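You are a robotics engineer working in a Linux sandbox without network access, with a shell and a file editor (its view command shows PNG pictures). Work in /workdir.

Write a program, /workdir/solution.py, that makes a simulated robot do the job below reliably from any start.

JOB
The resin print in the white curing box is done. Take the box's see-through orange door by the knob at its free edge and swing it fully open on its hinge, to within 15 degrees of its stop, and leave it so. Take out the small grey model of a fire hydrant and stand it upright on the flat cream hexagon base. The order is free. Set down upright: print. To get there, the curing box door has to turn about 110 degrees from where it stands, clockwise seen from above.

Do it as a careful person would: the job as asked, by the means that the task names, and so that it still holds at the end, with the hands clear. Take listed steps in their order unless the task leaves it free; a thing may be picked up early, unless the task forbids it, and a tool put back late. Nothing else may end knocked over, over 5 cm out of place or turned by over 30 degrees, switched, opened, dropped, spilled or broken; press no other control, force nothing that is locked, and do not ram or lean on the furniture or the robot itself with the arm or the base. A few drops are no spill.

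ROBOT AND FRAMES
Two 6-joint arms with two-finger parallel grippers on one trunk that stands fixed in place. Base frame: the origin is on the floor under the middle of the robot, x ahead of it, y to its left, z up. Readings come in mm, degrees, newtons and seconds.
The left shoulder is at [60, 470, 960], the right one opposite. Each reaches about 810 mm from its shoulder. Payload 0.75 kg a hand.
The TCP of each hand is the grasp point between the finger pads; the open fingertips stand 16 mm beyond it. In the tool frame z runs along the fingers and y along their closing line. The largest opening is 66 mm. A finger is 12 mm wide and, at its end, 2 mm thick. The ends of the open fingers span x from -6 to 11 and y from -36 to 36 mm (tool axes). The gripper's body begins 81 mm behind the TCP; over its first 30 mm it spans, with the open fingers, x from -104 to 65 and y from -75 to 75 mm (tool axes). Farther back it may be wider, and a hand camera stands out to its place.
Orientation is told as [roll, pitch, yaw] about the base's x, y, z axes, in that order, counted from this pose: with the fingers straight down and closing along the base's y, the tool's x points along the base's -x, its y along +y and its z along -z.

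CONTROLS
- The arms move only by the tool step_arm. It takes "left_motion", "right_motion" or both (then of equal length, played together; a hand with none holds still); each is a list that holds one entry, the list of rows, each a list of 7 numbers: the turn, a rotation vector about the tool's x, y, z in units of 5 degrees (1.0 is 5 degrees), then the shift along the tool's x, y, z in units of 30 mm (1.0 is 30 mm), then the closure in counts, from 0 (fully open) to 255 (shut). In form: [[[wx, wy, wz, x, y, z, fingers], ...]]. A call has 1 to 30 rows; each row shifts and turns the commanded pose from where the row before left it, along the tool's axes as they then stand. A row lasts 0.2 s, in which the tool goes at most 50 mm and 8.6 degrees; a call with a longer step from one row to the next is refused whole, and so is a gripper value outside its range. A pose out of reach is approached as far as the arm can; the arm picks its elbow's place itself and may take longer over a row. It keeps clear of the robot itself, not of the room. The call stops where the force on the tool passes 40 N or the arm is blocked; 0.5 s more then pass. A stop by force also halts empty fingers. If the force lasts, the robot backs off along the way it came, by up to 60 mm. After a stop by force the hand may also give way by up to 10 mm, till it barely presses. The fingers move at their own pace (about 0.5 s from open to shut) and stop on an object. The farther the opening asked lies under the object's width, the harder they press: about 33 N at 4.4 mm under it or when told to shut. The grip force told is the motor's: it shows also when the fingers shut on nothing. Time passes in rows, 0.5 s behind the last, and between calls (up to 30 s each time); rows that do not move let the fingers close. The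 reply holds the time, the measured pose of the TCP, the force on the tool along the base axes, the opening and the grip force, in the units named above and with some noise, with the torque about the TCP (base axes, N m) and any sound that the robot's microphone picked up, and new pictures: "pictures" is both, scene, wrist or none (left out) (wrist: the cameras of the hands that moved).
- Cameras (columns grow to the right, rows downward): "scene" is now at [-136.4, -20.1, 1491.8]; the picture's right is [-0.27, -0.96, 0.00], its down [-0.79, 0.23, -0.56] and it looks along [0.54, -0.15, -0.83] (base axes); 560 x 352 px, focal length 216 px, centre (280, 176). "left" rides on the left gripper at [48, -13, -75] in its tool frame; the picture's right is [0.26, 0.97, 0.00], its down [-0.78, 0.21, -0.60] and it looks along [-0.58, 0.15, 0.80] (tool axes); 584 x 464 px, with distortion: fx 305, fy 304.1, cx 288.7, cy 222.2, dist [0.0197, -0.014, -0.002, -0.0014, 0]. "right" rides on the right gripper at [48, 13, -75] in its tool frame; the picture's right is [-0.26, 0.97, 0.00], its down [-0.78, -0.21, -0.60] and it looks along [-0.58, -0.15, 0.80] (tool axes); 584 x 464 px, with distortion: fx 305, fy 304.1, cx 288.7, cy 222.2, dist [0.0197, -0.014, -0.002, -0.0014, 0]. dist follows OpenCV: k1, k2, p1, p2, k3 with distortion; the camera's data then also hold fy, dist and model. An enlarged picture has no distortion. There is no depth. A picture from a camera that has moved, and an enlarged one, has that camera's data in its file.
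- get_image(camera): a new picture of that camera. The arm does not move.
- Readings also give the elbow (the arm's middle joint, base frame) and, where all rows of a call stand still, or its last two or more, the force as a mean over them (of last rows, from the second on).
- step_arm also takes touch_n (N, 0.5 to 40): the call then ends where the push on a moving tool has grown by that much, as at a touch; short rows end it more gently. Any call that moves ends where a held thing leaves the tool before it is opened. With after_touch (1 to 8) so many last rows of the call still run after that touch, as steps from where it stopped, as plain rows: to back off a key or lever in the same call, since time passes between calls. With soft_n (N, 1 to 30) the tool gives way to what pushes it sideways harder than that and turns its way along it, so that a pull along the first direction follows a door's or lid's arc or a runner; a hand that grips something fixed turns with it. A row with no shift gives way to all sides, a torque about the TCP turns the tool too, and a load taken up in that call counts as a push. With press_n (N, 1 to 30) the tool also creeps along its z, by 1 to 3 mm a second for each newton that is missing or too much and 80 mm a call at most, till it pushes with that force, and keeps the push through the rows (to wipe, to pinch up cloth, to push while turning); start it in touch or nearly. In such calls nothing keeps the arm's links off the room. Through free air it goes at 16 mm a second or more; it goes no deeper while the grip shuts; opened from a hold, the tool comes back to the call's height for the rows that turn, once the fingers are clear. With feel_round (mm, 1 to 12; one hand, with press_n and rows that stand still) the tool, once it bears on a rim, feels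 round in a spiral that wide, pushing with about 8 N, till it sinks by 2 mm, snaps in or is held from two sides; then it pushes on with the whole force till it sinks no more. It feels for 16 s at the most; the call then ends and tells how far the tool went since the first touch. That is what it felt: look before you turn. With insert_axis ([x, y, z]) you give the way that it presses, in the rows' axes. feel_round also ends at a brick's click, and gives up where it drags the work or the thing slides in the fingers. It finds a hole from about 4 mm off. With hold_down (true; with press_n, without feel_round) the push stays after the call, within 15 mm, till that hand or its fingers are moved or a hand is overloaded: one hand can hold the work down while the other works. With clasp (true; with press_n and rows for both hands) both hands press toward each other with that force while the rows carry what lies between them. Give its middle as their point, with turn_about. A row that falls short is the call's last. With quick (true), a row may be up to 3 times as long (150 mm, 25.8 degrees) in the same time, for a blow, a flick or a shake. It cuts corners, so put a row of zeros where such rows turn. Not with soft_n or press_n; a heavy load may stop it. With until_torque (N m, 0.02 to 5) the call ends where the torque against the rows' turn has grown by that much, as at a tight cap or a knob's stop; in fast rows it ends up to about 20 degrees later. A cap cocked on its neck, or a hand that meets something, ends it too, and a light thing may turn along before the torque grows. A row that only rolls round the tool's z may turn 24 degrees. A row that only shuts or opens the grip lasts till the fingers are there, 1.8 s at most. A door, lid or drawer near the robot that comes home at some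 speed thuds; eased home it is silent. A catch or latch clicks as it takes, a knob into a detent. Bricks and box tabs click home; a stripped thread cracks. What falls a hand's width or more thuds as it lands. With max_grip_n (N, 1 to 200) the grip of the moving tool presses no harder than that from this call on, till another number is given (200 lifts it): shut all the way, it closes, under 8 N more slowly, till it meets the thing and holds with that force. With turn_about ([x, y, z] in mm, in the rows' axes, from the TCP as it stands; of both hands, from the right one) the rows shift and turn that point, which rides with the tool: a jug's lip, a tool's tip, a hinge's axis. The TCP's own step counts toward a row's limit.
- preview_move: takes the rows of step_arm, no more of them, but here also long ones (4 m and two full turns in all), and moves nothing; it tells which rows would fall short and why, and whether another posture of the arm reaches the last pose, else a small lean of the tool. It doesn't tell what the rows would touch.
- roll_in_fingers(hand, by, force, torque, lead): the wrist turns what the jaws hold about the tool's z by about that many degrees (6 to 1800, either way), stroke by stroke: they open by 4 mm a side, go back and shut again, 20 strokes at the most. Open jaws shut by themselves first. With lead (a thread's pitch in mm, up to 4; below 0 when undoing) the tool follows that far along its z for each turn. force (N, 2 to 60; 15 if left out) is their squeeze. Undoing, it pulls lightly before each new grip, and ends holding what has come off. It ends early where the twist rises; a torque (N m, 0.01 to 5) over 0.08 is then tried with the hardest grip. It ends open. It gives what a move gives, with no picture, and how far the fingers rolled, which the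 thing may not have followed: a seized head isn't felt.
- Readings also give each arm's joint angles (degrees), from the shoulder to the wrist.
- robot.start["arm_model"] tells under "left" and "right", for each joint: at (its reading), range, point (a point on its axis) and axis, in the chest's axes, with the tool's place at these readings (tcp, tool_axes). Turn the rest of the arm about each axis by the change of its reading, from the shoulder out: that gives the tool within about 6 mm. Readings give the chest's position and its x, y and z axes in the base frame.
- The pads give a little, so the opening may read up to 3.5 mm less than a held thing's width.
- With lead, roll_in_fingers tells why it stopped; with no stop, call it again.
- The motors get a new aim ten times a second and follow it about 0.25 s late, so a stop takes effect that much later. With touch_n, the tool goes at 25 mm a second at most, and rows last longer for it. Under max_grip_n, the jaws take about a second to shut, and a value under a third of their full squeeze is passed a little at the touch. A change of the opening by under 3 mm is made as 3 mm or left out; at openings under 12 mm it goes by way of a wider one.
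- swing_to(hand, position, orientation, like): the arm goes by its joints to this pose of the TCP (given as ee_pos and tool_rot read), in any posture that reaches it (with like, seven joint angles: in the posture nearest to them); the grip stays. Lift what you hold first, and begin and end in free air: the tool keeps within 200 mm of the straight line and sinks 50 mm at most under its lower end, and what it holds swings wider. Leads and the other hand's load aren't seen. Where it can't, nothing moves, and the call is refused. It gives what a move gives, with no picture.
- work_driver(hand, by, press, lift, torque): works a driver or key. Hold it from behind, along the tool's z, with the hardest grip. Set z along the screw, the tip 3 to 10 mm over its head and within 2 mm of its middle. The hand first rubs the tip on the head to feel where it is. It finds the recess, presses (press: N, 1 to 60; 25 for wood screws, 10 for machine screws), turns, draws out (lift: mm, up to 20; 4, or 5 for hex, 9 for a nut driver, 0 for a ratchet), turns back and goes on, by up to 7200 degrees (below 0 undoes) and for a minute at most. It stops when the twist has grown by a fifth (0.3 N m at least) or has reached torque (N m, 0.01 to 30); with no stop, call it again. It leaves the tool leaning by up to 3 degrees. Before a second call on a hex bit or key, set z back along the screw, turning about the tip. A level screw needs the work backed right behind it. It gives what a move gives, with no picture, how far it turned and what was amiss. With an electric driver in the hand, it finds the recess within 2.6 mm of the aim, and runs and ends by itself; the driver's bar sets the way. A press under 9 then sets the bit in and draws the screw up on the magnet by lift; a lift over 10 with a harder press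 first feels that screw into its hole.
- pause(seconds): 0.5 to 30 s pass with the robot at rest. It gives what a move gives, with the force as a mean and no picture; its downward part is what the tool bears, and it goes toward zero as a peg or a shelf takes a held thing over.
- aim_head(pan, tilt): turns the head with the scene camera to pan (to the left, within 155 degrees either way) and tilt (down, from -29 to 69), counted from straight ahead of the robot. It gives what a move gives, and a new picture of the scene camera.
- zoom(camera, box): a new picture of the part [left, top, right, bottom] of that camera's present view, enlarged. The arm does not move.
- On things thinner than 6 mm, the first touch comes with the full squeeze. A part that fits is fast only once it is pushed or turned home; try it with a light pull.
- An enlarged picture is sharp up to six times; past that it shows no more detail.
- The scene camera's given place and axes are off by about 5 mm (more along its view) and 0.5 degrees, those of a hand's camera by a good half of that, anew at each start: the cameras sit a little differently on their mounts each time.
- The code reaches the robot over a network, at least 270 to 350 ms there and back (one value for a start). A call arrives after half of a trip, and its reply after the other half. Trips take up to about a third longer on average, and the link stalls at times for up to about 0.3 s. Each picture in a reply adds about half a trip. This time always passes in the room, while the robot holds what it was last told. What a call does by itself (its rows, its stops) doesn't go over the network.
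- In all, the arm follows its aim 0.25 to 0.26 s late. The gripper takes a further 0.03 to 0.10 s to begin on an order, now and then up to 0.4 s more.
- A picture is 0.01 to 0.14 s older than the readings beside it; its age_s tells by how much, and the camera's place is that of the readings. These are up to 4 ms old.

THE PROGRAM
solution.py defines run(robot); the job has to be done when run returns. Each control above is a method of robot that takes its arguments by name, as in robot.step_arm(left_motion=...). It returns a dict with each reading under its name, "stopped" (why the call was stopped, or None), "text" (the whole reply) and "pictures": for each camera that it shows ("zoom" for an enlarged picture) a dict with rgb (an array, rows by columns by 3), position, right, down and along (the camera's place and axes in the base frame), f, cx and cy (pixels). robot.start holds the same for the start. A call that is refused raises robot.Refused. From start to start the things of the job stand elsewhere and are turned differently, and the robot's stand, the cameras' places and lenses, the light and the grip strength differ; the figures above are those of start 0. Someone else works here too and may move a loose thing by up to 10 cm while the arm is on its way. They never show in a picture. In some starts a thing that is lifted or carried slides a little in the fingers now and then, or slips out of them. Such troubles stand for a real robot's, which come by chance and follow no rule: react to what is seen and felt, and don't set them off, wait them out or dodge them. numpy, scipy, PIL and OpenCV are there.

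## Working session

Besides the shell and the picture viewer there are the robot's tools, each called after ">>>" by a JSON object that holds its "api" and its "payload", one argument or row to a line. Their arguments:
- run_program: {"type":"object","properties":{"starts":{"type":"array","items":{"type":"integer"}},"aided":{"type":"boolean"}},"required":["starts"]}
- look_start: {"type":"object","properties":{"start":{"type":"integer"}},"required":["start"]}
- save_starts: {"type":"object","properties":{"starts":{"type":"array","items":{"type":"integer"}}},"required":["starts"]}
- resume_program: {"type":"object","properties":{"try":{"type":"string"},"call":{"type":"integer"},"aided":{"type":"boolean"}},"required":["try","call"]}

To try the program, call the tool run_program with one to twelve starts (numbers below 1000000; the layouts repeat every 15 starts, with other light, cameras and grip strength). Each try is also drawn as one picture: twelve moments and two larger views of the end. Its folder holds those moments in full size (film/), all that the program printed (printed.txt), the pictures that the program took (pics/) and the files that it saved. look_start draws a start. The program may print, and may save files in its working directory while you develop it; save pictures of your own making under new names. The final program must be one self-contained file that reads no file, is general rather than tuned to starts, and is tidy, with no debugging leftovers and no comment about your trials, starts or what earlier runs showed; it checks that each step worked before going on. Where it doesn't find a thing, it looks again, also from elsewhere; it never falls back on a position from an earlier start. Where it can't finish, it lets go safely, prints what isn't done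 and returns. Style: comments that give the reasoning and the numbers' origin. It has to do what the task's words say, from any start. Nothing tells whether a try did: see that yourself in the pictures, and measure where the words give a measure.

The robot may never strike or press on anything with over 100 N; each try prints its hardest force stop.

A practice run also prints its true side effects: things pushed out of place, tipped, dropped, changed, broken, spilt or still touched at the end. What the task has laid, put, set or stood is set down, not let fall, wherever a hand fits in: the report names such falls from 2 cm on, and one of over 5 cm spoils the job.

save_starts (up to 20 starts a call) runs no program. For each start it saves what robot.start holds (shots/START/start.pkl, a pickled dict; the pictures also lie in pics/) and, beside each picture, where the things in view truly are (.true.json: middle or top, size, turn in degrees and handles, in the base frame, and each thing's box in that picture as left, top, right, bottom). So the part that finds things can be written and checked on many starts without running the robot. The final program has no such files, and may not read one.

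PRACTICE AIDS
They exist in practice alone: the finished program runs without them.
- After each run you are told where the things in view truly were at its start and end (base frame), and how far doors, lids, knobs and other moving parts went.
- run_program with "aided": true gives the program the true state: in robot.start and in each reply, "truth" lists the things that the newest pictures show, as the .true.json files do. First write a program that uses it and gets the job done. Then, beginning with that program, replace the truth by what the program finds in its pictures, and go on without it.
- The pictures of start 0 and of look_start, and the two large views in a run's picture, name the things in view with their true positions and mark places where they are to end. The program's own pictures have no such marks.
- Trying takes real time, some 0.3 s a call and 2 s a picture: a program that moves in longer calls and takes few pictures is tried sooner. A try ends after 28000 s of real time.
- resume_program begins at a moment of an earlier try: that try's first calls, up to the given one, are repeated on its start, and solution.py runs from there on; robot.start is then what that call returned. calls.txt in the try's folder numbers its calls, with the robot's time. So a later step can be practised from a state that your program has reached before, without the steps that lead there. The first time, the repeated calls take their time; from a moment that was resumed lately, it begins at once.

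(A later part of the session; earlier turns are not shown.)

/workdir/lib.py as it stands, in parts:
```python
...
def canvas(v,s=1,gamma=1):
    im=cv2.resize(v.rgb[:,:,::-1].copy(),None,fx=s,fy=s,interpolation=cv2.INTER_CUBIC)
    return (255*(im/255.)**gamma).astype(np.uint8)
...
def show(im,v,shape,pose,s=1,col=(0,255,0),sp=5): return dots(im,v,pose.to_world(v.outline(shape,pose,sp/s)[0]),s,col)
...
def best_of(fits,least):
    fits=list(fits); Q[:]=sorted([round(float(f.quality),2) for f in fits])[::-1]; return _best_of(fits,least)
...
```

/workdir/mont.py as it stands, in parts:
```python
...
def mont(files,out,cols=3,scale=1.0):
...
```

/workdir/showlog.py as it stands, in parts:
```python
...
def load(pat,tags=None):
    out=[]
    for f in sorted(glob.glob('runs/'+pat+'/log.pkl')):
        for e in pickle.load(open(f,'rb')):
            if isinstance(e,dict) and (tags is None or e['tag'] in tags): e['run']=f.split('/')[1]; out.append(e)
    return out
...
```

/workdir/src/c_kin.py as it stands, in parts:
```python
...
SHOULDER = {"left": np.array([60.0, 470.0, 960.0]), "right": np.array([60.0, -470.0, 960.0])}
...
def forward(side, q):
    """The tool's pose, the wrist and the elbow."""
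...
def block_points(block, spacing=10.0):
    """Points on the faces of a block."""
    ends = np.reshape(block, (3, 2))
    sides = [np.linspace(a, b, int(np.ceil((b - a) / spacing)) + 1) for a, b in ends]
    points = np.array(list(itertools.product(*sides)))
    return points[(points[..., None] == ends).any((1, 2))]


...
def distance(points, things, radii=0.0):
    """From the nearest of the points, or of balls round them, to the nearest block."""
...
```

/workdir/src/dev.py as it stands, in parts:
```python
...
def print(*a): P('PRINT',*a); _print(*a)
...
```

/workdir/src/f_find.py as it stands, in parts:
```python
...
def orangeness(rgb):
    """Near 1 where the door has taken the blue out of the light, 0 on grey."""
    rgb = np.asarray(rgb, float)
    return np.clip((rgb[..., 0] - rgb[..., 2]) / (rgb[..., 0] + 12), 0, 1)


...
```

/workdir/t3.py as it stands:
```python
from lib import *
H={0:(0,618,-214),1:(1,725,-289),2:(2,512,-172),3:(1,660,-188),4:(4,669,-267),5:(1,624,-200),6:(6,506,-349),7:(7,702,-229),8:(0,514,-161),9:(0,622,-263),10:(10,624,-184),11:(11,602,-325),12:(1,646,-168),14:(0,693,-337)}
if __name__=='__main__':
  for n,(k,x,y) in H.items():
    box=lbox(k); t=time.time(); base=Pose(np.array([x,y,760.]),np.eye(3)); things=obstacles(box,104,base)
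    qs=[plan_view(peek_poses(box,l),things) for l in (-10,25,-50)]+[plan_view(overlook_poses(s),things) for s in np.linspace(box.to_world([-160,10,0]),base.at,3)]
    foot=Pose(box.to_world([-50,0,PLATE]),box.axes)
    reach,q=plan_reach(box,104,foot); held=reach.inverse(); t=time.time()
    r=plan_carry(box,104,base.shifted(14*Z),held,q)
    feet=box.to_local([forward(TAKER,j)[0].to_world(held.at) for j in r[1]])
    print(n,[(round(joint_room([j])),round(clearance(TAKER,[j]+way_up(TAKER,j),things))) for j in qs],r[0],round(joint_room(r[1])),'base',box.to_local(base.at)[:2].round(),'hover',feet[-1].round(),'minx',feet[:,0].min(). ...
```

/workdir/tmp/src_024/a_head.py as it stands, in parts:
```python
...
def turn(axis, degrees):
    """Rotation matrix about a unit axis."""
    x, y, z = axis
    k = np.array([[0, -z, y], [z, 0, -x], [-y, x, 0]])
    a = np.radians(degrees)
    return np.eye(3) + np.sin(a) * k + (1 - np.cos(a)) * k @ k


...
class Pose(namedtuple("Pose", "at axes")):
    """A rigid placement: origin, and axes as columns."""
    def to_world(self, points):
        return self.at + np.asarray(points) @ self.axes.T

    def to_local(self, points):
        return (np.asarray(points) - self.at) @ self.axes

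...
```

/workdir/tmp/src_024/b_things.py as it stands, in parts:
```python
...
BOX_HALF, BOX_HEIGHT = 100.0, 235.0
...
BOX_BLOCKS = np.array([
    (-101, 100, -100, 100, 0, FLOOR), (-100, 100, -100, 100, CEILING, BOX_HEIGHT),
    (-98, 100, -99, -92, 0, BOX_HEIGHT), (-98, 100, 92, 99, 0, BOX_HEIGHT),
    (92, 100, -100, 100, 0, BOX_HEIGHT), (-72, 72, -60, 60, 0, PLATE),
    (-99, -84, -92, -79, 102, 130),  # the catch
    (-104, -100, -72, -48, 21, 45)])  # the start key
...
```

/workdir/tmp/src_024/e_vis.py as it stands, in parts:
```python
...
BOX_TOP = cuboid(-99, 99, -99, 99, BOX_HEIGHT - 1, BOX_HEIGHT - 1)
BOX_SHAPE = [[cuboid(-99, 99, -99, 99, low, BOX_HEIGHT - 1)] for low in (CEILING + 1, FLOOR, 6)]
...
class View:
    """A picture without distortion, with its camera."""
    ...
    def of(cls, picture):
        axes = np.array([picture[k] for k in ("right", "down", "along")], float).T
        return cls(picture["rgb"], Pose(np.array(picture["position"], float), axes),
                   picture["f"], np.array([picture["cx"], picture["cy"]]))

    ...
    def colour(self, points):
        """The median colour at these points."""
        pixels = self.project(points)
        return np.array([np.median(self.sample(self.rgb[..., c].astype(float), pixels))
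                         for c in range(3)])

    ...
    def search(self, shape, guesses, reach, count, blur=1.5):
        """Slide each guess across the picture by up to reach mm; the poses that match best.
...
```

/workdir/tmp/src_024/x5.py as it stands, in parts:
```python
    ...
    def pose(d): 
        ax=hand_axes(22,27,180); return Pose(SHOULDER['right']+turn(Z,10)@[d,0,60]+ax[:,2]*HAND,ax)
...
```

View /workdir/runs/029_start43/film.png

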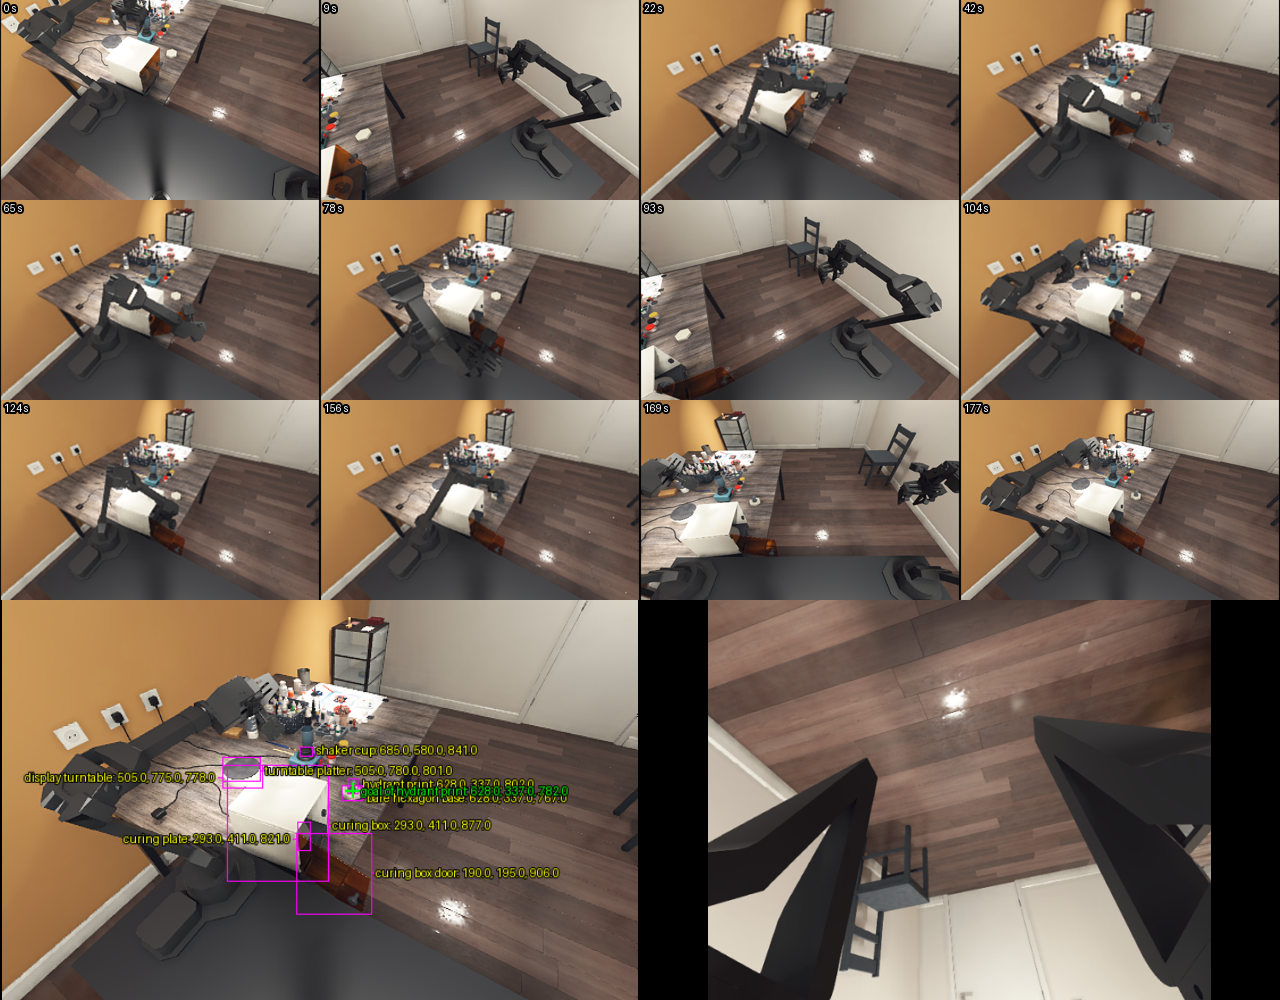

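```bash
cd /workdir && cat runs/029_start43/dev.txt | cut -c1-170; grep -E "find_box|find_base|plan_|find_door" runs/029_start103/dev.txt | cut -c1-170
```

```text
   TRUE curing box [301.0, 420.0, 877.0] [  0.   0. 117.] tilt 0 yaw 89.0
  l #1 t=2.4 [ 267.8  470.1 1070.9] err [0.  0.3 0.2] [-0.2 -0.1 -0.2] F [11  0  6] q [  0 -26 114   0  96  -8] op 65.9
  r #2 t=5.4 [ 307.7 -469.3 1074. ] err [1.4 0.7 2. ] [ 0.  -0.6 -0. ] F [10  0  5] q [  0 -26 113   0  85   0] op 65.9
[0] find_box [0.45, 0.43, 0.41] None
[1] find_box [0.52, 0.52, 0.52] None
[2] find_box [0.6, 0.59, 0.59] [300.4 421.7 760.5] moved [-233.3  206.     0.5] up [0. 0.]
[3] refind_box [0.63, 0.63, 0.62] [301.  422.4 759.7] moved [ 0.7  0.6 -0.7] [0.  0.  0.1]
[3] find_door [0.61, 0.59, 0.56] -0.8840626180165017
plan_swing Swing(side='left', tilt=50, twist=0, goal=52, joints= 0.5
  l #11 t=22.2 [378.7 251.2 956.7] err [-0.5 -0.3 -1.7] [ 0.4  0.2 -0.2] F [ 1 -1  5] q [ -48   26   82   27  103 -139] op 65.9
[4] find_knob [0.85, 0.85, 0.64] [370.5 287.2 902.7] moved [-8.7 -9.3 -2.1] [0. 0. 0.]
  l #13 t=24.6 [369.6 270.5 918.9] err [-0.9 -0.6 -2.9] [-0.1  0.2 -0.1] F [ 12 -13  -3] q [ -47   25   91   26   94 -142] op 65.9
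[5] find_knob [0.91, 0.88, 0.71] [371.5 290.9 902.2] moved [ 1.   3.7 -0.4] [0. 0. 0.]
  l #15 t=26.8 [371.4 291.3 900.8] err [-0.1  0.4 -1.4] [0.1 0.1 0. ] F [ 12 -13  -4] q [ -45   25   96   27   90 -142] op 65.9
[6] find_knob [0.83, 0.64, 0.64] [372.4 292.  902.9] moved [0.9 1.1 0.7] [0. 0. 0.]
  l #18 t=31.2 [354.4 240.1 899.6] err [-2.6  0.6 -0.9] [0.3 0.6 0. ] F [  5 -12   3] q [ -54   25   96   31   87 -136] op 19.6
  l #19 t=33.4 [323.  197.5 899.4] err [-2.2  2.2 -0.2] [0.2 0.6 0.3] F [  4 -11   1] q [ -63   23   99   34   82 -131] op 19.6
  l #20 t=35.6 [281.7 166.8 899. ] err [-0.5  2.9 -0.4] [0.3 0.4 0.7] F [  2 -10   0] q [ -72   20  105   38   76 -127] op 19.4
   TRUE curing box [293.0, 411.0, 877.0] [  0.   0. 117.] tilt 0 yaw 96.0
  l #21 t=38.2 [292.6 150.2 898. ] err [-0.6  2.7 -1. ] [0.5 0.  0.4] F [-8 18  3] q [ -72   23  100   38   78 -126] op 18.8
  l #23 t=41.8 [258.1 119.3 949.7] err [-0.9  0.1 -2. ] [ 0.1  0.3 -0. ] F [ 1 -1 -9] q [ -77   22   91   35   89 -123] op 65.9
  l #25 t=50.0 [ 294.   583.1 1104.7] err [ 1.5 -1.2 -2. ] [-0.3  0.7 -0.4] F [12  0  5] q [   0  -26  113   35   89 -123] op 65.9
   TRUE hydrant prin [297.0, 362.0, 851.0] [-49.1   1.1  91. ] tilt 0 yaw 96.0
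[7] refind_box [0.76, 0.76, 0.76] [292.  412.3 760.8] moved [ -9.  -10.1   1.1] [0.  0.  6.8]
[7] find_door [0.46, 0.45, 0.38] 56.53030767390075
plan_swing Swing(side='left', tilt=50, twist=0, goal=np.float64(105.0), joints= 0.3
  l #29 t=60.2 [268.5 120.3 957.5] err [-0.9  1.3 -1.9] [ 0.4  0.1 -0.2] F [-1  1  4] q [ -76   22   89   35   90 -122] op 65.9
[8] find_knob [0.94, 0.93, 0.51] [289.4 149.3 899.9] moved [-14.3   1.2  -5.9] [0. 0. 0.]
  l #31 t=62.6 [277.8 137.5 918.6] err [ 0.6 -1.4 -0.4] [-0.4  0.2  0.3] F [-1 -2  6] q [ -74   22   96   36   82 -126] op 65.9
[9] find_knob [0.91, 0.68, 0.64] [292.6 150.3 900.7] moved [3.2 1.1 0.8] [0. 0. 0.]
  l #33 t=64.8 [291.5 149.7 899.4] err [-1.1 -0.6 -1.3] [-0.   0.3  0.2] F [ 0 -3  5] q [ -72   23   99   37   78 -127] op 65.9
[10] find_knob [0.95, 0.92, 0.49] [294.4 151.7 901.3] moved [1.8 1.4 0.5] [0. 0. 0.]
  l #36 t=69.2 [248.3 132.5 898.3] err [ 1.2  3.3 -0. ] [0.6 0.1 0.8] F [  1 -10  -3] q [ -80   19  106   41   72 -123] op 18.8
  l #37 t=71.4 [200.  127.7 898.2] err [ 2.2  3.6 -0.1] [ 0.7 -0.3  0.7] F [  1 -10  -3] q [ -88   14  115   45   66 -121] op 18.8
  l #38 t=73.6 [151.2 136.1 898.2] err [ 3.5  2.2 -0. ] [ 0.6 -0.4  0.9] F [ 1 -8 -1] q [ -97    7  124   49   60 -119] op 18.6
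  l #40 t=78.0 [105.4 140.7 951.1] err [-0.8 -0.7 -0.2] [-0.1  0.2  0. ] F [ 2 -2 -9] q [-105    2  119   42   72 -116] op 65.9
  l #42 t=87.5 [ 348.5  597.4 1130.7] err [-1.1 -0.2 -2.3] [-0.1  0.7  0.1] F [13 -1  5] q [   0  -26  114   42   72 -116] op 65.9
[11] refind_box [0.8, 0.8, 0.79] [291.8 412.5 760.5] moved [-0.2  0.2 -0.3] [ 0.   0.  -0.2]
[11] find_door [0.39, 0.38, 0.38] 104.21927094796548
[12] find_base [0.55, 0.54, 0.49] [ 338.2 -133.6  754.2] moved [-231.8  -53.6   -6.3] up [0. 0.]
[13] find_base [0.26, 0.22, 0.21] None
[14] find_base [0.44] [ 324.6 -161.   755.8] moved [-129.1  193.3   -4.7] up [0. 0.]
[15] find_base [0.25, 0.24, 0.21] None
[16] find_base [0.97, 0.97, 0.94] [631.7 341.  760.7] moved [ 98.1 125.3   0.1] up [0. 0.]
[17] find_base [0.79, 0.78, 0.78] [623.3 337.9 768.2] moved [-8.4 -3.1  7.5] up [0. 0.]
[18] find_print [0.23, 0.21, 0.16] None
plan_reach None 3.0
  l #55 t=109.8 [325.  209.9 986.4] err [-0.4 -0.1  0.9] [0.  0.1 0. ] F [ 0 -1  4] q [-61  33  77  38 120  42] op 65.9
[19] find_chamber [0.73, 0.73, 0.51] [266.1 406.8 760.2] moved [-25.7  -5.7  -0.3] [-1.5  4.6  0.3]
[19] find_print [0.76, 0.75, 0.34] [278.3 358.  825.2] moved [  7.2 -50.4   2.2] [-0.   0.1  0. ]
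plan_reach [ 0.  0. 26.] head -3 tilt 42 camtop True q [-55.  30.  99.  20.  94.  27.] 1.9
  l #57 t=115.8 [291.8 260.5 863.2] err [0.4 0.1 1.4] [-0.1 -0.3  0.2] F [  9 -14  -6] q [-54  30  99  20  94  27] op 65.9
[20] find_chamber [0.66, 0.66, 0.66] [275.1 408.1 759.9] moved [ 8.9  1.3 -0.3] [-0.5 -1.   0.4]
[20] find_print [0.22, 0.2, 0.15] None
  l #59 t=118.8 [294.7 306.5 862. ] err [ 0.7 -0.  -0. ] [-0.1 -0.1 -0.4] F [  6 -10  -7] q [-50  25 109  23  88  28] op 65.9
[21] find_chamber [0.58, 0.57, 0.56] [275.1 408.1 761.7] moved [-0.  -0.   1.8] [ 0.3 -0.1  0.6]
[21] find_print [0.78, 0.36, 0.28] [286.6 361.  826.4] moved [-0.3  1.2 -0.7] [ 0.1 -0.1  0. ]
  l #61 t=121.4 [292.7 331.6 862. ] err [ 1.5 -0.7 -0.1] [-0.2 -0.2 -0. ] F [  9 -11  -7] q [-48  22 113  24  86  28] op 65.9
[22] find_chamber [0.57, 0.57, 0.56] [276.1 406.6 762.6] moved [ 1.1 -1.5  0.9] [-0.   0.2 -0.1]
[22] find_print [0.74, 0.38, 0.28] [287.1 361.  827.1] moved [-0.6  1.5 -0.2] [-0.3 -0.5 -0. ]
  l #63 t=124.0 [289.1 361.9 853.8] err [0.3 0.  0.8] [ 0.1 -0.2 -0.2] F [  8 -10  -6] q [-45  20 119  26  81  28] op 65.9
[23] find_chamber [0.66, 0.66, 0.65] [277.  408.2 763.2] moved [0.9 1.6 0.6] [ 0.  -1.   0.2]
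[23] find_print [0.81, 0.25, 0.2] [288.1 361.8 827.2] moved [ 1.  -0.8 -0.7] [0.3 0.2 0. ]
  l #65 t=126.0 [289.7 363.  853.1] err [ 0.4  0.4 -0. ] [0.  0.2 0. ] F [ 8 -9 -6] q [-45  20 119  26  81  27] op 65.9
[24] find_chamber [0.67, 0.67, 0.67] [276.7 408.2 763.6] moved [-0.3  0.   0.4] [ 0.1  0.1 -0.1]
[24] find_print [0.8, 0.34, 0.22] [288.  361.7 827.5] moved [ 0.1 -0.   0.1] [ 0.2 -0.  -0. ]
[25] find_held [0.67, 0.52, 0.48] [291.6 362.1 827.2] moved [ 3.   0.4 -0.3] [-0.2 -0.3 -0. ]
   TRUE hydrant prin [299.0, 363.0, 854.0] [-48.4  -0.9  94. ] tilt 0 yaw 96.0
  l #69 t=132.4 [289.1 364.7 855.8] err [-0.9  1.  -1.4] [ 0.3  0.3 -0.1] F [  1  -2 -10] q [-45  20 120  26  82  27] op 34.0
   TRUE hydrant prin [306.0, 260.0, 854.0] [-151.5    2.9   94. ] tilt 14 yaw 95.0
  l #70 t=136.3 [301.7 262.4 864.7] err [ 0.2 -0.1 -0. ] [-0.2  0.1 -0.2] F [-7 12  2] q [-53  30  98  21  94  26] op 27.2
[26] find_held [0.77, 0.68, 0.65] [297.  266.9 830.6] moved [-6.5  6.1 -8.1] [14.   3.2 -1.1]
plan_carry (np.float64(32.96724838259665), 41.0) 1.8
   TRUE hydrant prin [556.0, 292.0, 832.0] [-145.8 -249.1   72. ] tilt 2 yaw 37.0
  l #72 t=147.1 [555.2 298.8 842.2] err [-0.4  1.1 -1.5] [0.1 0.2 0.3] F [-13   7   3] q [-30  34  90  42  48  87] op 27.2
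[27] find_held [0.7] [551.3 298.7 807.7] moved [-0.8  0.1  0.1] [0.1 0.1 0.4]
[28] find_base [0.86, 0.86, 0.86] [618.9 343.9 761.9] moved [ 7.6  8.4 -9.3] up [-0.1  0.4]
   TRUE hydrant prin [622.0, 338.0, 822.0] [-107.  -319.6   62. ] tilt 2 yaw 37.0
  l #75 t=150.8 [621.5 344.4 832.5] err [-1.1  0.  -1.9] [-0.1  0.2  0.3] F [-16   6   4] q [-22  41  78  39  46  98] op 27.2
   TRUE hydrant prin [623.0, 337.0, 815.0] [-108.1 -320.5   55. ] tilt 2 yaw 37.0
  l #76 t=152.2 [622.8 344.  825.2] err [ 0.2 -0.4  0.8] [-0.3 -0.1  0.2] F [ 1 -1  5] q [-22  42  78  39  45  97] op 27.2
[29] find_held [0.71] [619.3 343.8 790.6] moved [ 0.1  0.4 -0.1] [ 0.1 -0.1  0.9]
[30] find_base_under [0.48, 0.24, 0.19] [621.2 343.8 767.3] moved [ 2.3 -0.2  5.4] [-1.   1.1 -0. ]
   TRUE hydrant prin [625.0, 338.0, 809.0] [-107.3 -322.6   49. ] tilt 2 yaw 37.0
  l #79 t=154.4 [624.4 344.6 819.3] err [-0.4  0.6 -1.2] [ 0.2  0.1 -0.1] F [-16   6   4] q [-21  43  78  39  45  97] op 27.2
   TRUE hydrant prin [627.0, 337.0, 803.0] [-108.5 -324.4   43. ] tilt 2 yaw 37.0
  l #80 t=156.0 [626.8 343.9 813.1] err [ 2.  -0.1  4.6] [ 0.  -0.6 -0.1] F [-14   5   9] q [-21  44  78  40  44  96] op 27.2
   TRUE hydrant prin [628.0, 337.0, 802.0] [-108.6 -325.4   42. ] tilt 0 yaw 36.0
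  l #82 t=161.0 [596.8 327.  862. ] err [-1.5  1.  -0.8] [ 0.3  0.2 -0.1] F [18 -7 -7] q [-25  35  83  39  48  96] op 65.9
  l #83 t=166.7 [ 418.   564.4 1157.7] err [ 0.  -0.  -3.1] [-0.4  0.7  0.2] F [10  0  1] q [  0 -26 113  39  49  96] op 65.9
[31] refind_box [0.79, 0.79, 0.79] [291.9 412.3 760.4] moved [ 0.1 -0.2 -0.1] [ 0.  0. -0.]
[31] find_door [0.43, 0.43, 0.39] 104.55078253357934
[32] find_base [0.55, 0.52, 0.5] [ 338.2 -133.4  754.1] moved [-231.8  -53.4   -6.3] up [0. 0.]
[33] find_base [0.23, 0.22, 0.22] None
[34] find_base [] None
[35] find_base [0.79, 0.78, 0.75] [632.7 341.6 758.4] moved [ 99.1 125.8  -2. ] up [0. 0.]
[36] find_base [0.61, 0.61, 0.43] [624.4 338.4 767. ] moved [-8.3 -3.1  8.6] up [0. 0.]
[37] find_print [0.8, 0.8, 0.8] [626.  337.7 780.1] moved [ 1.6 -0.7 -1. ] [ 0.  -0.7 -0. ]
PRINT The door is open.
PRINT The print stands on the base.
[0] find_box [0.43, 0.41, 0.4] None
[1] find_box [0.53, 0.53, 0.53] None
[2] find_box [0.61, 0.61, 0.61] [303.8 422.2 758.3] moved [-229.8  206.5   -1.7] up [0. 0.]
[3] refind_box [0.64, 0.63, 0.63] [304.5 422.8 757.7] moved [ 0.6  0.5 -0.5] [ 0.  0. -0.]
[3] find_door [0.6, 0.58, 0.57] -0.906583759893984
plan_swing Swing(side='left', tilt=50, twist=0, goal=52, joints= 0.5
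[7] refind_box [0.77, 0.77, 0.77] [298.4 414.5 758.4] moved [-6.  -8.3  0.7] [0.  0.  5.2]
[7] find_door [0.49, 0.46, 0.44] 57.813220283592976
plan_swing Swing(side='left', tilt=50, twist=0, goal=np.float64(105.0), joints= 0.3
[11] refind_box [0.78, 0.78, 0.77] [297.9 413.9 758.7] moved [-0.6 -0.5  0.3] [0.  0.  0.2]
[11] find_door [0.43, 0.4, 0.39] 104.85732499863433
[12] find_base [0.53, 0.52, 0.52] [ 341.  -130.5  751.9] moved [-229.   -50.5   -6.8] up [0. 0.]
[13] find_base [0.27, 0.24, 0.22] None
[14] find_base [0.48, 0.46] [ 329.4 -159.4  755.2] moved [-124.2  194.9   -3.5] up [0. 0.]
[15] find_base [0.28, 0.26, 0.25] None
[16] find_base [0.99, 0.99, 0.96] [633.7 343.4 758.5] moved [100.  127.7  -0.3] up [0. 0.]
[17] find_base [0.76, 0.75, 0.75] [628.1 341.2 763.8] moved [-5.6 -2.2  5.3] up [0. 0.]
plan_reach None 3.2
plan_reach [ 0.  0. 26.] head -3 tilt 42 camtop True q [-54.  31. 100.  20.  92.  28.] 1.9
plan_carry (np.float64(52.483824278041695), 41.0) 0.4
[28] find_base [0.64, 0.64, 0.64] [617.9 347.1 752.1] moved [ 5.6  5.1 -9.9] up [1.8 2.7]
[30] find_base_under [0.23, 0.12, 0.11] [621.1 344.6 752.7] moved [ 3.2 -2.5  0.7] [0.  0.1 0.7]
[31] refind_box [0.79, 0.79, 0.79] [297.7 413.9 758.8] moved [-0.2  0.   0.1] [ 0.  0. -0.]
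[31] find_door [0.44, 0.44, 0.37] 104.72283586427586
[32] find_base [0.54, 0.52, 0.51] [ 340.5 -130.4  752.5] moved [-229.5  -50.4   -6.3] up [0. 0.]
[33] find_base [0.25, 0.23, 0.23] None
[34] find_base [] None
[35] find_base [0.84, 0.81, 0.79] [634.6 343.6 757.3] moved [100.9 127.9  -1.4] up [0. 0.]
[36] find_base [0.61, 0.61, 0.61] [628.8 341.4 763.4] moved [-5.8 -2.2  6.1] up [0. 0.]
```

```bash
cd /workdir && grep -A22 "find_held" runs/029_start103/dev.txt | head -24 | cut -c1-170; echo; for r in runs/023*; do grep -m3 -E "find_box|find_door" $r/dev.txt | cut -c1-50 | tr '\n' '|'; echo; done; cat > t24.py <<'E'
from lib import *
ims=[]
for run in ('029_start43','029_start103'):
  L=load('runs/'+run)
  for i in (0,1,2):
    e=L[i]; v=View.of(e['pic']); name,a,r,q=e['calls'][0]; middle=a[0]
    plan = v.plan(middle + BOX_HEIGHT * Z, 300 + 150, 3.0)
    guesses = [Pose(middle, turn(Z, yaw)) for yaw in range(0, 90, 5)]
    fit=best_of([v.fit(BOX_SHAPE, g, np.array([15, 15, 20, 0, 0, 3])) for g in plan.search([[BOX_TOP]], guesses, 300, 4)],0)
    face = block_points((-104, -104, -80, 80, 80, 210))
    sides = [Pose(fit.pose.at, fit.pose.axes @ turn(Z, yaw)) for yaw in (0, 90, 180, 270)]
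    print(run,i,fit.quality,fit.pose.at,[(v.colour(s.to_world(face)),round(float(orangeness(v.colour(s.to_world(face)))),2)) for s in sides if s.to_local(v.camera.at)[0]<-100],'lid',v.colour(fit.pose.to_world(block_points((-80,80,-80,80,235,235)))))
    im=canvas(v,1); show(im,v,BOX_SHAPE,fit.pose); ims.append(im)
mont(ims,'tmp/m.png',3,1)
E
python t24.py
```

```text
[25] find_held [0.69, 0.45, 0.44] [295.6 365.3 821.3] moved [ 2.8 -1.4  0.5] [-0.2 -0.1 -0. ]
  l #69 t=137.9 [294.7 366.5 849.8] err [ 0.3  0.3 -1.7] [ 0.4  0.3 -0.1] F [ -1   0 -10] q [-44  21 120  27  80  28] op 32.2
   TRUE hydrant prin [311.0, 262.0, 864.0] [-149.9   -0.3  104. ] tilt 1 yaw 95.0
  l #70 t=141.9 [302.6 267.1 859.6] err [-0.  -0.1 -0.1] [ 0.1 -0.3  0.1] F [-7 12  2] q [-53  30 100  21  92  26] op 32.2
[26] find_held [0.68] [303.8 266.4 833.8] moved [-0.3  0.   0.4] [ 0.  -0.1 -1.6]
plan_carry (np.float64(52.483824278041695), 41.0) 0.4
   TRUE hydrant prin [574.0, 278.0, 834.0] [-161.4 -263.6   74. ] tilt 3 yaw 54.0
  l #72 t=147.5 [569.  289.3 826. ] err [1.2 1.5 0.3] [-0.1 -0.2  0.6] F [-15   9   4] q [-35  47  75  53  68  65] op 32.2
[27] find_held [0.69] [571. 288. 800.] moved [ 0.1  0.1 -0.3] [-0.2 -0.2  0.7]
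[28] find_base [0.64, 0.64, 0.64] [617.9 347.1 752.1] moved [ 5.6  5.1 -9.9] up [1.8 2.7]
   TRUE hydrant prin [622.0, 338.0, 823.0] [-106.8 -317.6   63. ] tilt 1 yaw 54.0
  l #75 t=151.3 [617.3 348.6 815.6] err [-0.1 -1.6 -0.5] [-0.   0.1  0.2] F [-12   5   5] q [-26  50  71  51  62  75] op 32.2
   TRUE hydrant prin [624.0, 339.0, 814.0] [-106.  -319.7   54. ] tilt 1 yaw 54.0
  l #76 t=152.8 [618.9 349.8 807.2] err [ 1.5 -0.4  1.1] [-0.5 -0.3  0.1] F [ 2 -2  5] q [-26  50  71  52  60  73] op 32.2
[29] find_held [0.69] [620.1 347.1 780.7] moved [ 0.1 -0.  -0.6] [ 0.1 -0.   0.5]
[30] find_base_under [0.23, 0.12, 0.11] [621.1 344.6 752.7] moved [ 3.2 -2.5  0.7] [0.  0.1 0.7]
   TRUE hydrant prin [625.0, 338.0, 811.0] [-107.1 -320.6   51. ] tilt 1 yaw 54.0
  l #79 t=155.2 [620.4 348.8 803.5] err [-0.1  1.1  0.9] [0.  0.1 0.3] F [-18   9   4] q [-26  52  69  52  61  74] op 32.2
   TRUE hydrant prin [626.0, 335.0, 803.0] [-110.2 -321.2   43. ] tilt 1 yaw 53.0
  l #80 t=157.1 [621.8 346.6 795.4] err [ 1.3 -1.1  4.8] [ 0.4 -0.3 -0.4] F [-9  3  8] q [-26  53  69  53  60  73] op 32.2
   TRUE hydrant prin [627.0, 335.0, 802.0] [-110.3 -322.2   42. ] tilt 0 yaw 53.0
  l #82 t=161.5 [595.4 313.3 836.6] err [-0.7  0.7  0.5] [ 0.1 -0.2 -0. ] F [ 17 -10  -8] q [-31  47  72  51  65  72] op 66.0
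  l #83 t=167.7 [ 370.4  609.  1156.1] err [-0.  -1.2 -4.1] [-0.5  0.6  0.1] F [12  0  6] q [  0 -26 114  50  65  72] op 66.0
[31] refind_box [0.79, 0.79, 0.79] [297.7 413.9 758.8] moved [-0.2  0.   0.1] [ 0.  0. -0.]

[0] find_box [0.72, 0.72, 0.72] [540.1  58.8 765.9|[1] refind_box [0.67, 0.46, 0.36] [543.4  60.1 763|[1] find_door [0.47, 0.47, 0.43] -2.81815603493989|
[0] find_box [0.77, 0.77, 0.77] [576.9  10.  760.5|[1] refind_box [0.8, 0.31] [577.2  10.  760.1] mov|[1] find_door [0.79, 0.74, 0.73] -1.03621679066068|
[0] find_box [0.79, 0.78, 0.78] [568.   12.2 762.8|[1] refind_box [0.77, 0.3] [569.3  12.5 761.8] mov|[1] find_door [0.63, 0.61, 0.61] -1.72496328403005|
[0] find_box [0.69, 0.69, 0.68] [502.3  86.1 775.8|[1] refind_box [0.65, 0.4] [504.1  87.  774.5] mov|[1] find_door [0.43, 0.43, 0.42] -3.27579469146858|
[0] find_box [0.74, 0.74, 0.73] [581.7  13.9 760.8|[1] refind_box [0.78, 0.36] [586.8  14.6 757.3] mo|[1] find_door [0.59, 0.59, 0.58] -1.99291535210733|
[0] find_box [0.83, 0.83, 0.82] [ 557.5 -103.6  76|[1] refind_box [0.84, 0.53] [ 555.8 -103.4  763.6]|[1] find_door [0.45, 0.43, 0.41] -1.98156482194598|
[0] find_box [0.76, 0.76, 0.76] [542.8  52.2 760.4|[1] refind_box [0.77, 0.39, 0.33] [544.   52.5 759|[1] find_door [0.56, 0.54, 0.52] -2.25176148423717|
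[0] find_box [0.77, 0.77, 0.76] [539.8  52.2 758.9|[1] refind_box [0.8, 0.39, 0.35] [540.5  52.2 758.|[1] find_door [0.6, 0.59, 0.54] -1.628106276991640|
[0] find_box [0.73, 0.71, 0.7] [523.3 116.2 780.4]|[1] refind_box [0.64, 0.38] [523.2 115.7 780.9] mo|[1] find_door [0.44, 0.36, 0.36] -3.65521477944448|
[0] find_box [0.85, 0.85, 0.85] [613.6 -49.4 761. |[1] refind_box [0.82] [612.8 -49.4 761.5] moved [-|[1] find_door [0.5, 0.45, 0.44] -0.931167586358462|
[0] find_box [0.74, 0.74, 0.73] [567.1  12.9 775.3|[1] refind_box [0.69, 0.32] [566.1  12.5 776.4] mo|[1] find_door [0.49, 0.46, 0.45] -2.68297289846022|
[0] find_box [0.73, 0.73, 0.72] [550.2  40.8 758.1|[1] refind_box [0.73, 0.4, 0.29] [554.   41.6 755.|[1] find_door [0.56, 0.56, 0.55] -2.19096825865275|Traceback (most recent call last):
  File "/workdir/t24.py", line 6, in <module>
    e=L[i]; v=View.of(e['pic']); name,a,r,q=e['calls'][0]; middle=a[0]
      ~^^^
IndexError: list index out of range
```

View /workdir/tmp/m.png

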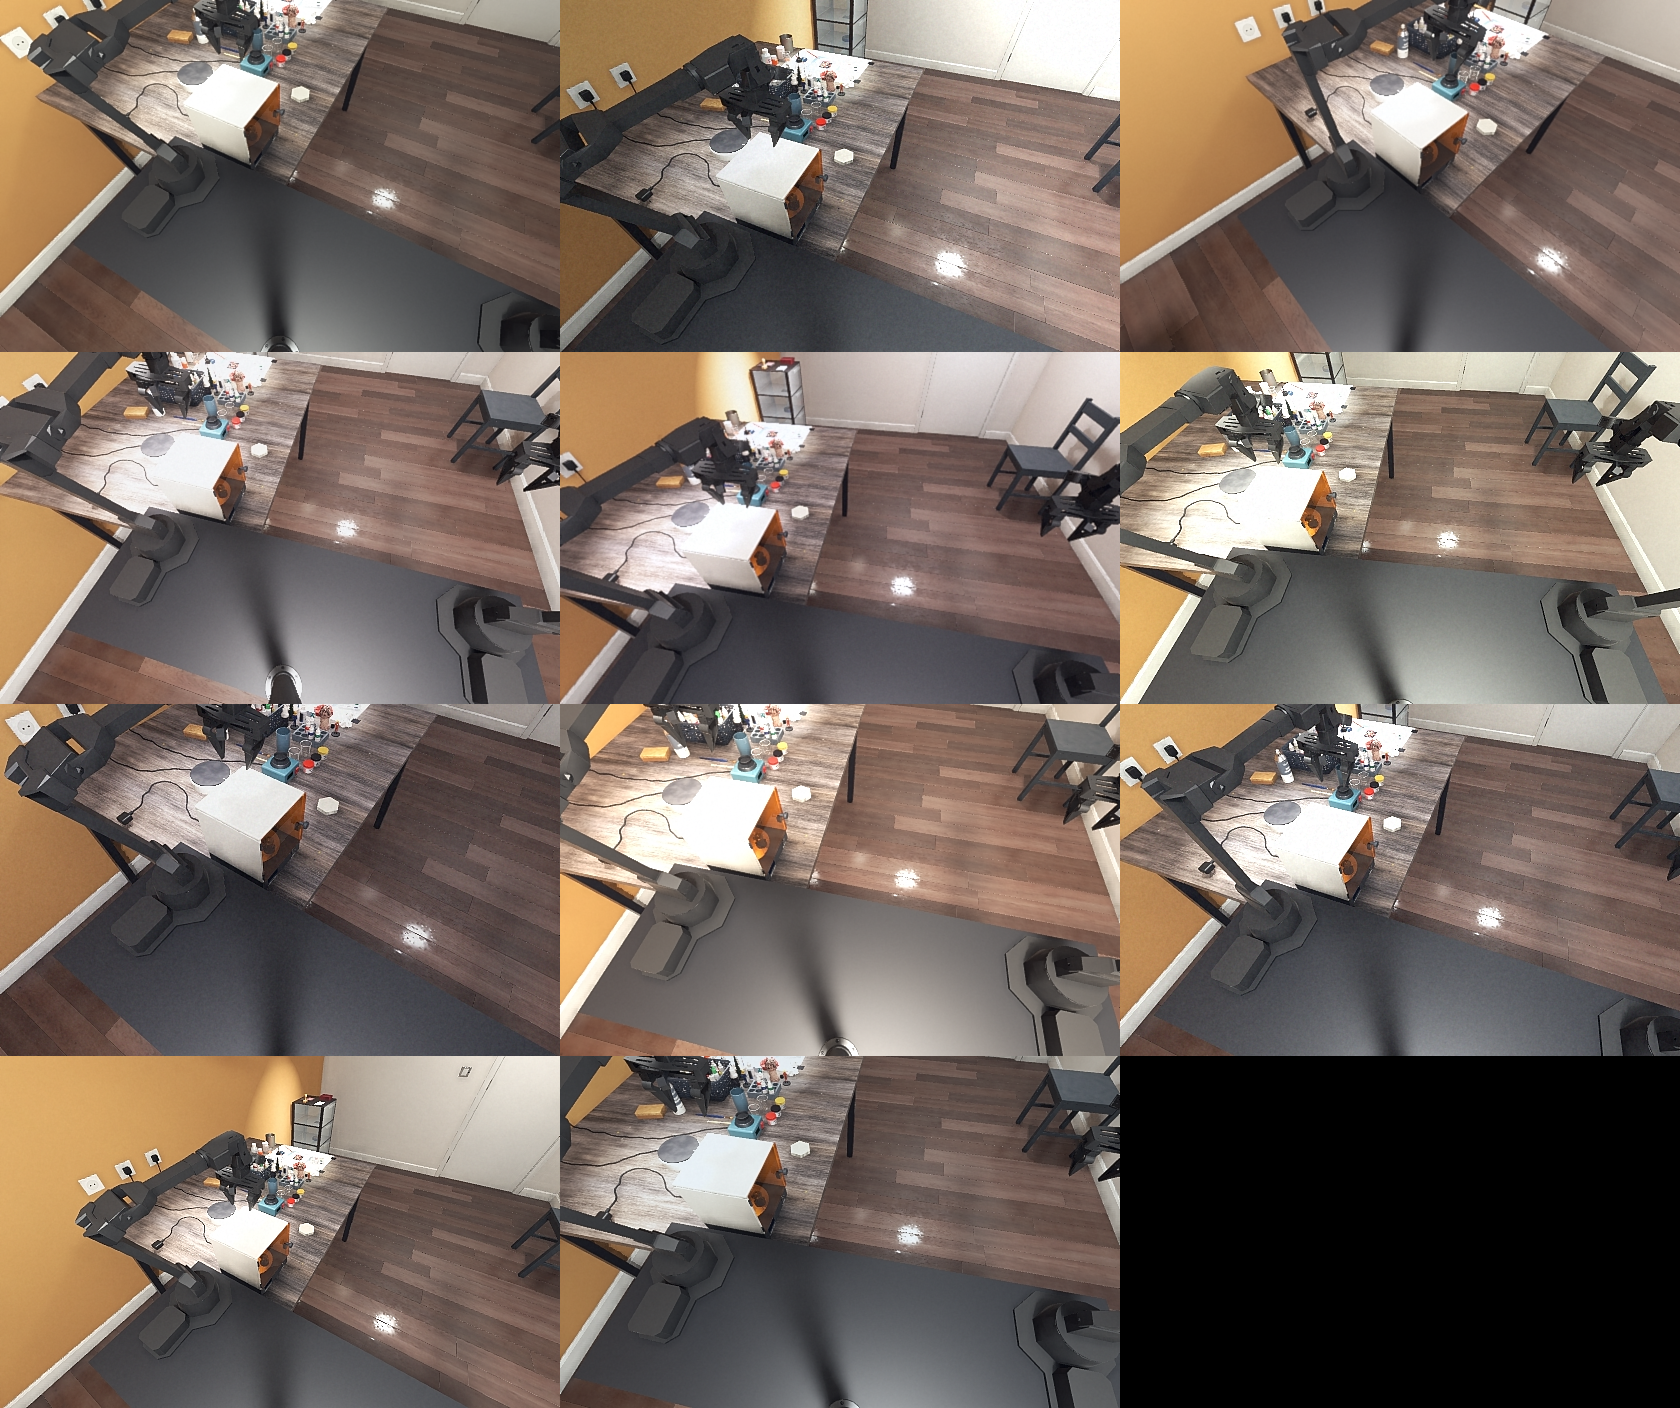

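```bash
cd /workdir && sed -i "s#load('runs/'+run)#load(run)#" t24.py && python t24.py && cat > t25.py <<'E'
from lib import *
for q,b in (([-26,53,69,53,60,73],(295,411,96)),([-21,44,78,40,44,96],(293,411,96))):
    tool,w,e=forward('left',np.array(q,float)); th=[(Pose(np.array([b[0],b[1],760.]),turn(Z,b[2])),BOX_BLOCKS)]
    print([round(distance([p],th)) for p in np.linspace(w,e,10)],[round(distance([p],th)) for p in np.linspace(e,SHOULDER['left'],10)])
E
python t25.py
```

```text
029_start43 0 0.44660194174757284 [550.2 225.9 773.4] [(array([64.4, 50.3, 46.3]), 0.24), (array([127.7, 114.4, 106.9]), 0.15)] lid [127.1 113.6 105.6]
029_start43 1 0.517304189435337 [ 254.5 -494.6  739.8] [(array([67.9, 60.3, 58.8]), 0.11), (array([129.2, 104.2,  92.9]), 0.26)] lid [107.5  84.7  74.2]
029_start43 2 0.5952813067150635 [300.4 421.7 760.5] [(array([190.2, 183.5, 167.5]), 0.11), (array([66.1, 53.2, 43.9]), 0.28)] lid [247.  248.  243.5]
029_start103 0 0.4322429906542056 [745.3  36.1 772.5] [(array([106.8,  90.7,  84.2]), 0.19)] lid [115.7  94.6  85.4]
029_start103 1 0.5328467153284672 [ 256.9 -491.6  739.3] [(array([140.7, 119. , 110.5]), 0.2), (array([57.7, 59.7, 62.6]), 0.0)] lid [117.6  96.   87.5]
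029_start103 2 0.614963503649635 [303.8 422.2 758.3] [(array([181.3, 177.8, 166.6]), 0.08), (array([69.4, 55.8, 48. ]), 0.26)] lid [253.9 254.1 252.5]
[158, 130, 102, 72, 47, 36, 46, 63, 80, 98] [98, 83, 68, 54, 39, 34, 51, 76, 102, 128]
[134, 105, 79, 60, 57, 69, 86, 104, 122, 139] [139, 120, 101, 81, 62, 50, 56, 76, 101, 126]
```

View /workdir/tmp/m.png

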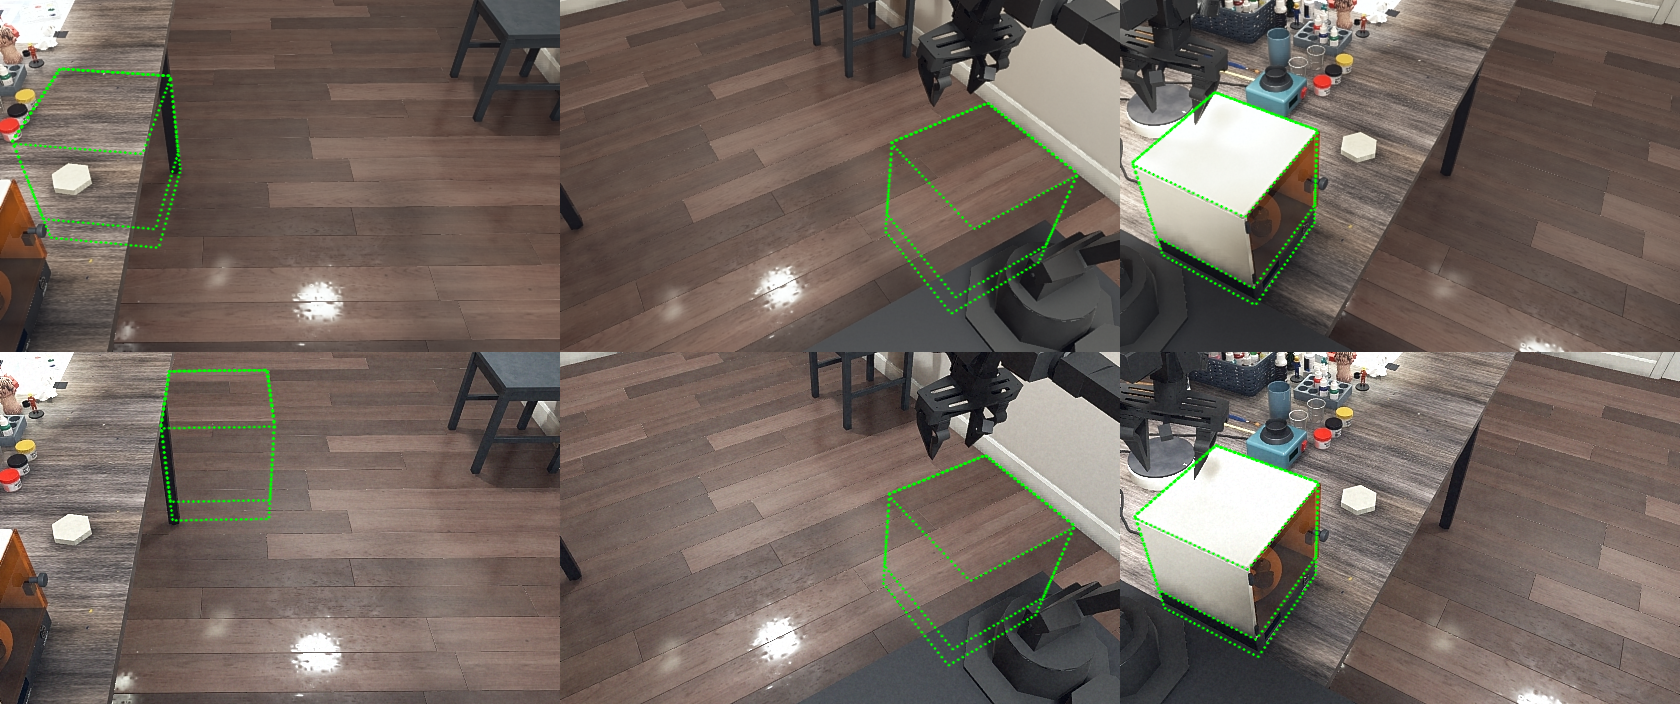

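```bash
cd /workdir && cat > t26.py <<'E'
from lib import *
import os
out=[]
for r in sorted(glob.glob('runs/0[12]*')):
    if not os.path.exists(r+'/log.pkl'): continue
    try: L=load(r[5:])
    except Exception as ex: continue
    for e in L[:4]:
        for name,a,res,q in e.get('calls',[]):
            if name=='find_box' and isinstance(res,tuple):
                v=View.of(e['pic']); p=Pose(*res[1:]); c=v.colour(p.to_world(block_points((-80,80,-80,80,235,235))))
                out.append((round(c[1]),round(c[1]/np.median(v.rgb[...,1]),2),round(c[2]/c[0],2),q[0]))
print(len(out)); a=np.array(out); print(a.min(0),np.median(a,0),a.max(0))
E
python t26.py; cat t18.py
```

```text
51
[224.    2.3   0.9   0.6] [253.    3.    1.    0.8] [255.    3.5   1.    0.8]
from t3 import *
from multiprocessing import Pool
import pickle
def exits(k):
    rng=np.random.default_rng(k); n=list(H)[k%14]; lay,x,y=H[n]; box=lbox(lay)
    ch=Pose(box.at+rng.normal(0,6,3),turn_by(rng.normal(0,3,3))@box.axes)
    spot=[-50,0] if k<70 else [rng.uniform(-10,25),rng.uniform(-38,25)]
    foot=Pose(ch.to_world([*spot,PLATE]),ch.axes); r=plan_reach(ch,105,foot)
    if r is None: return None
    grip,q=r; ch2=Pose(ch.at+rng.normal(0,4,3),turn_by(rng.normal(0,2,3))@ch.axes)
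    out=way_out(ch2,Pose(ch2.to_world([*spot,PLATE]),ch2.axes).times(grip))[-1]
    return n,ch2,grip.inverse(),joint_path(TAKER,[out],q)[0],Pose(np.array([x,y,774.])+ch2.at-box.at,np.eye(3))
def carry(a):
    n,ch,held,q,top=a; t=time.process_time(); r=plan_carry(ch,105,top,held,q)
    if r is None: return n,None,np.round(q)
    feet=ch.to_local([forward(TAKER,j)[0].to_world(held.at) for j in r[1]]); z=np.array([forward(TAKER,j)[0].to_world(held.at)[2] for j in r[1]])-top.at[2]
    return n,r[0],round(joint_room(r[1])),round(feet[:,0].min()),round(z.min()),round(np.median(z)),round(time.process_time()-t,1)
if __name__=='__main__':
    if not os.path.exists('tmp/exits.pkl'):
        E=Pool(2).map(exits,range(126)); pickle.dump([None if e is None else [tuple(x) if isinstance(x,Pose) else x for x in e] for e in E],open('tmp/exits.pkl','wb'))
    E=pickle.load(open('tmp/exits.pkl','rb')); print('no reach',[k for k,e in enumerate(E) if e is None])
    E=[[Pose(*x) if isinstance(x,tuple) else x for x in e] for e in E if e]
    R=Pool(2).map(carry,E)
    for r in R:
        if r[1] is None: print(r)
    A=np.array([r for r in R if r[1] is not None],float); print(len(A),len(R)); print(np.percentile(A,[0,5,25,50,95,100],axis=0))
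```

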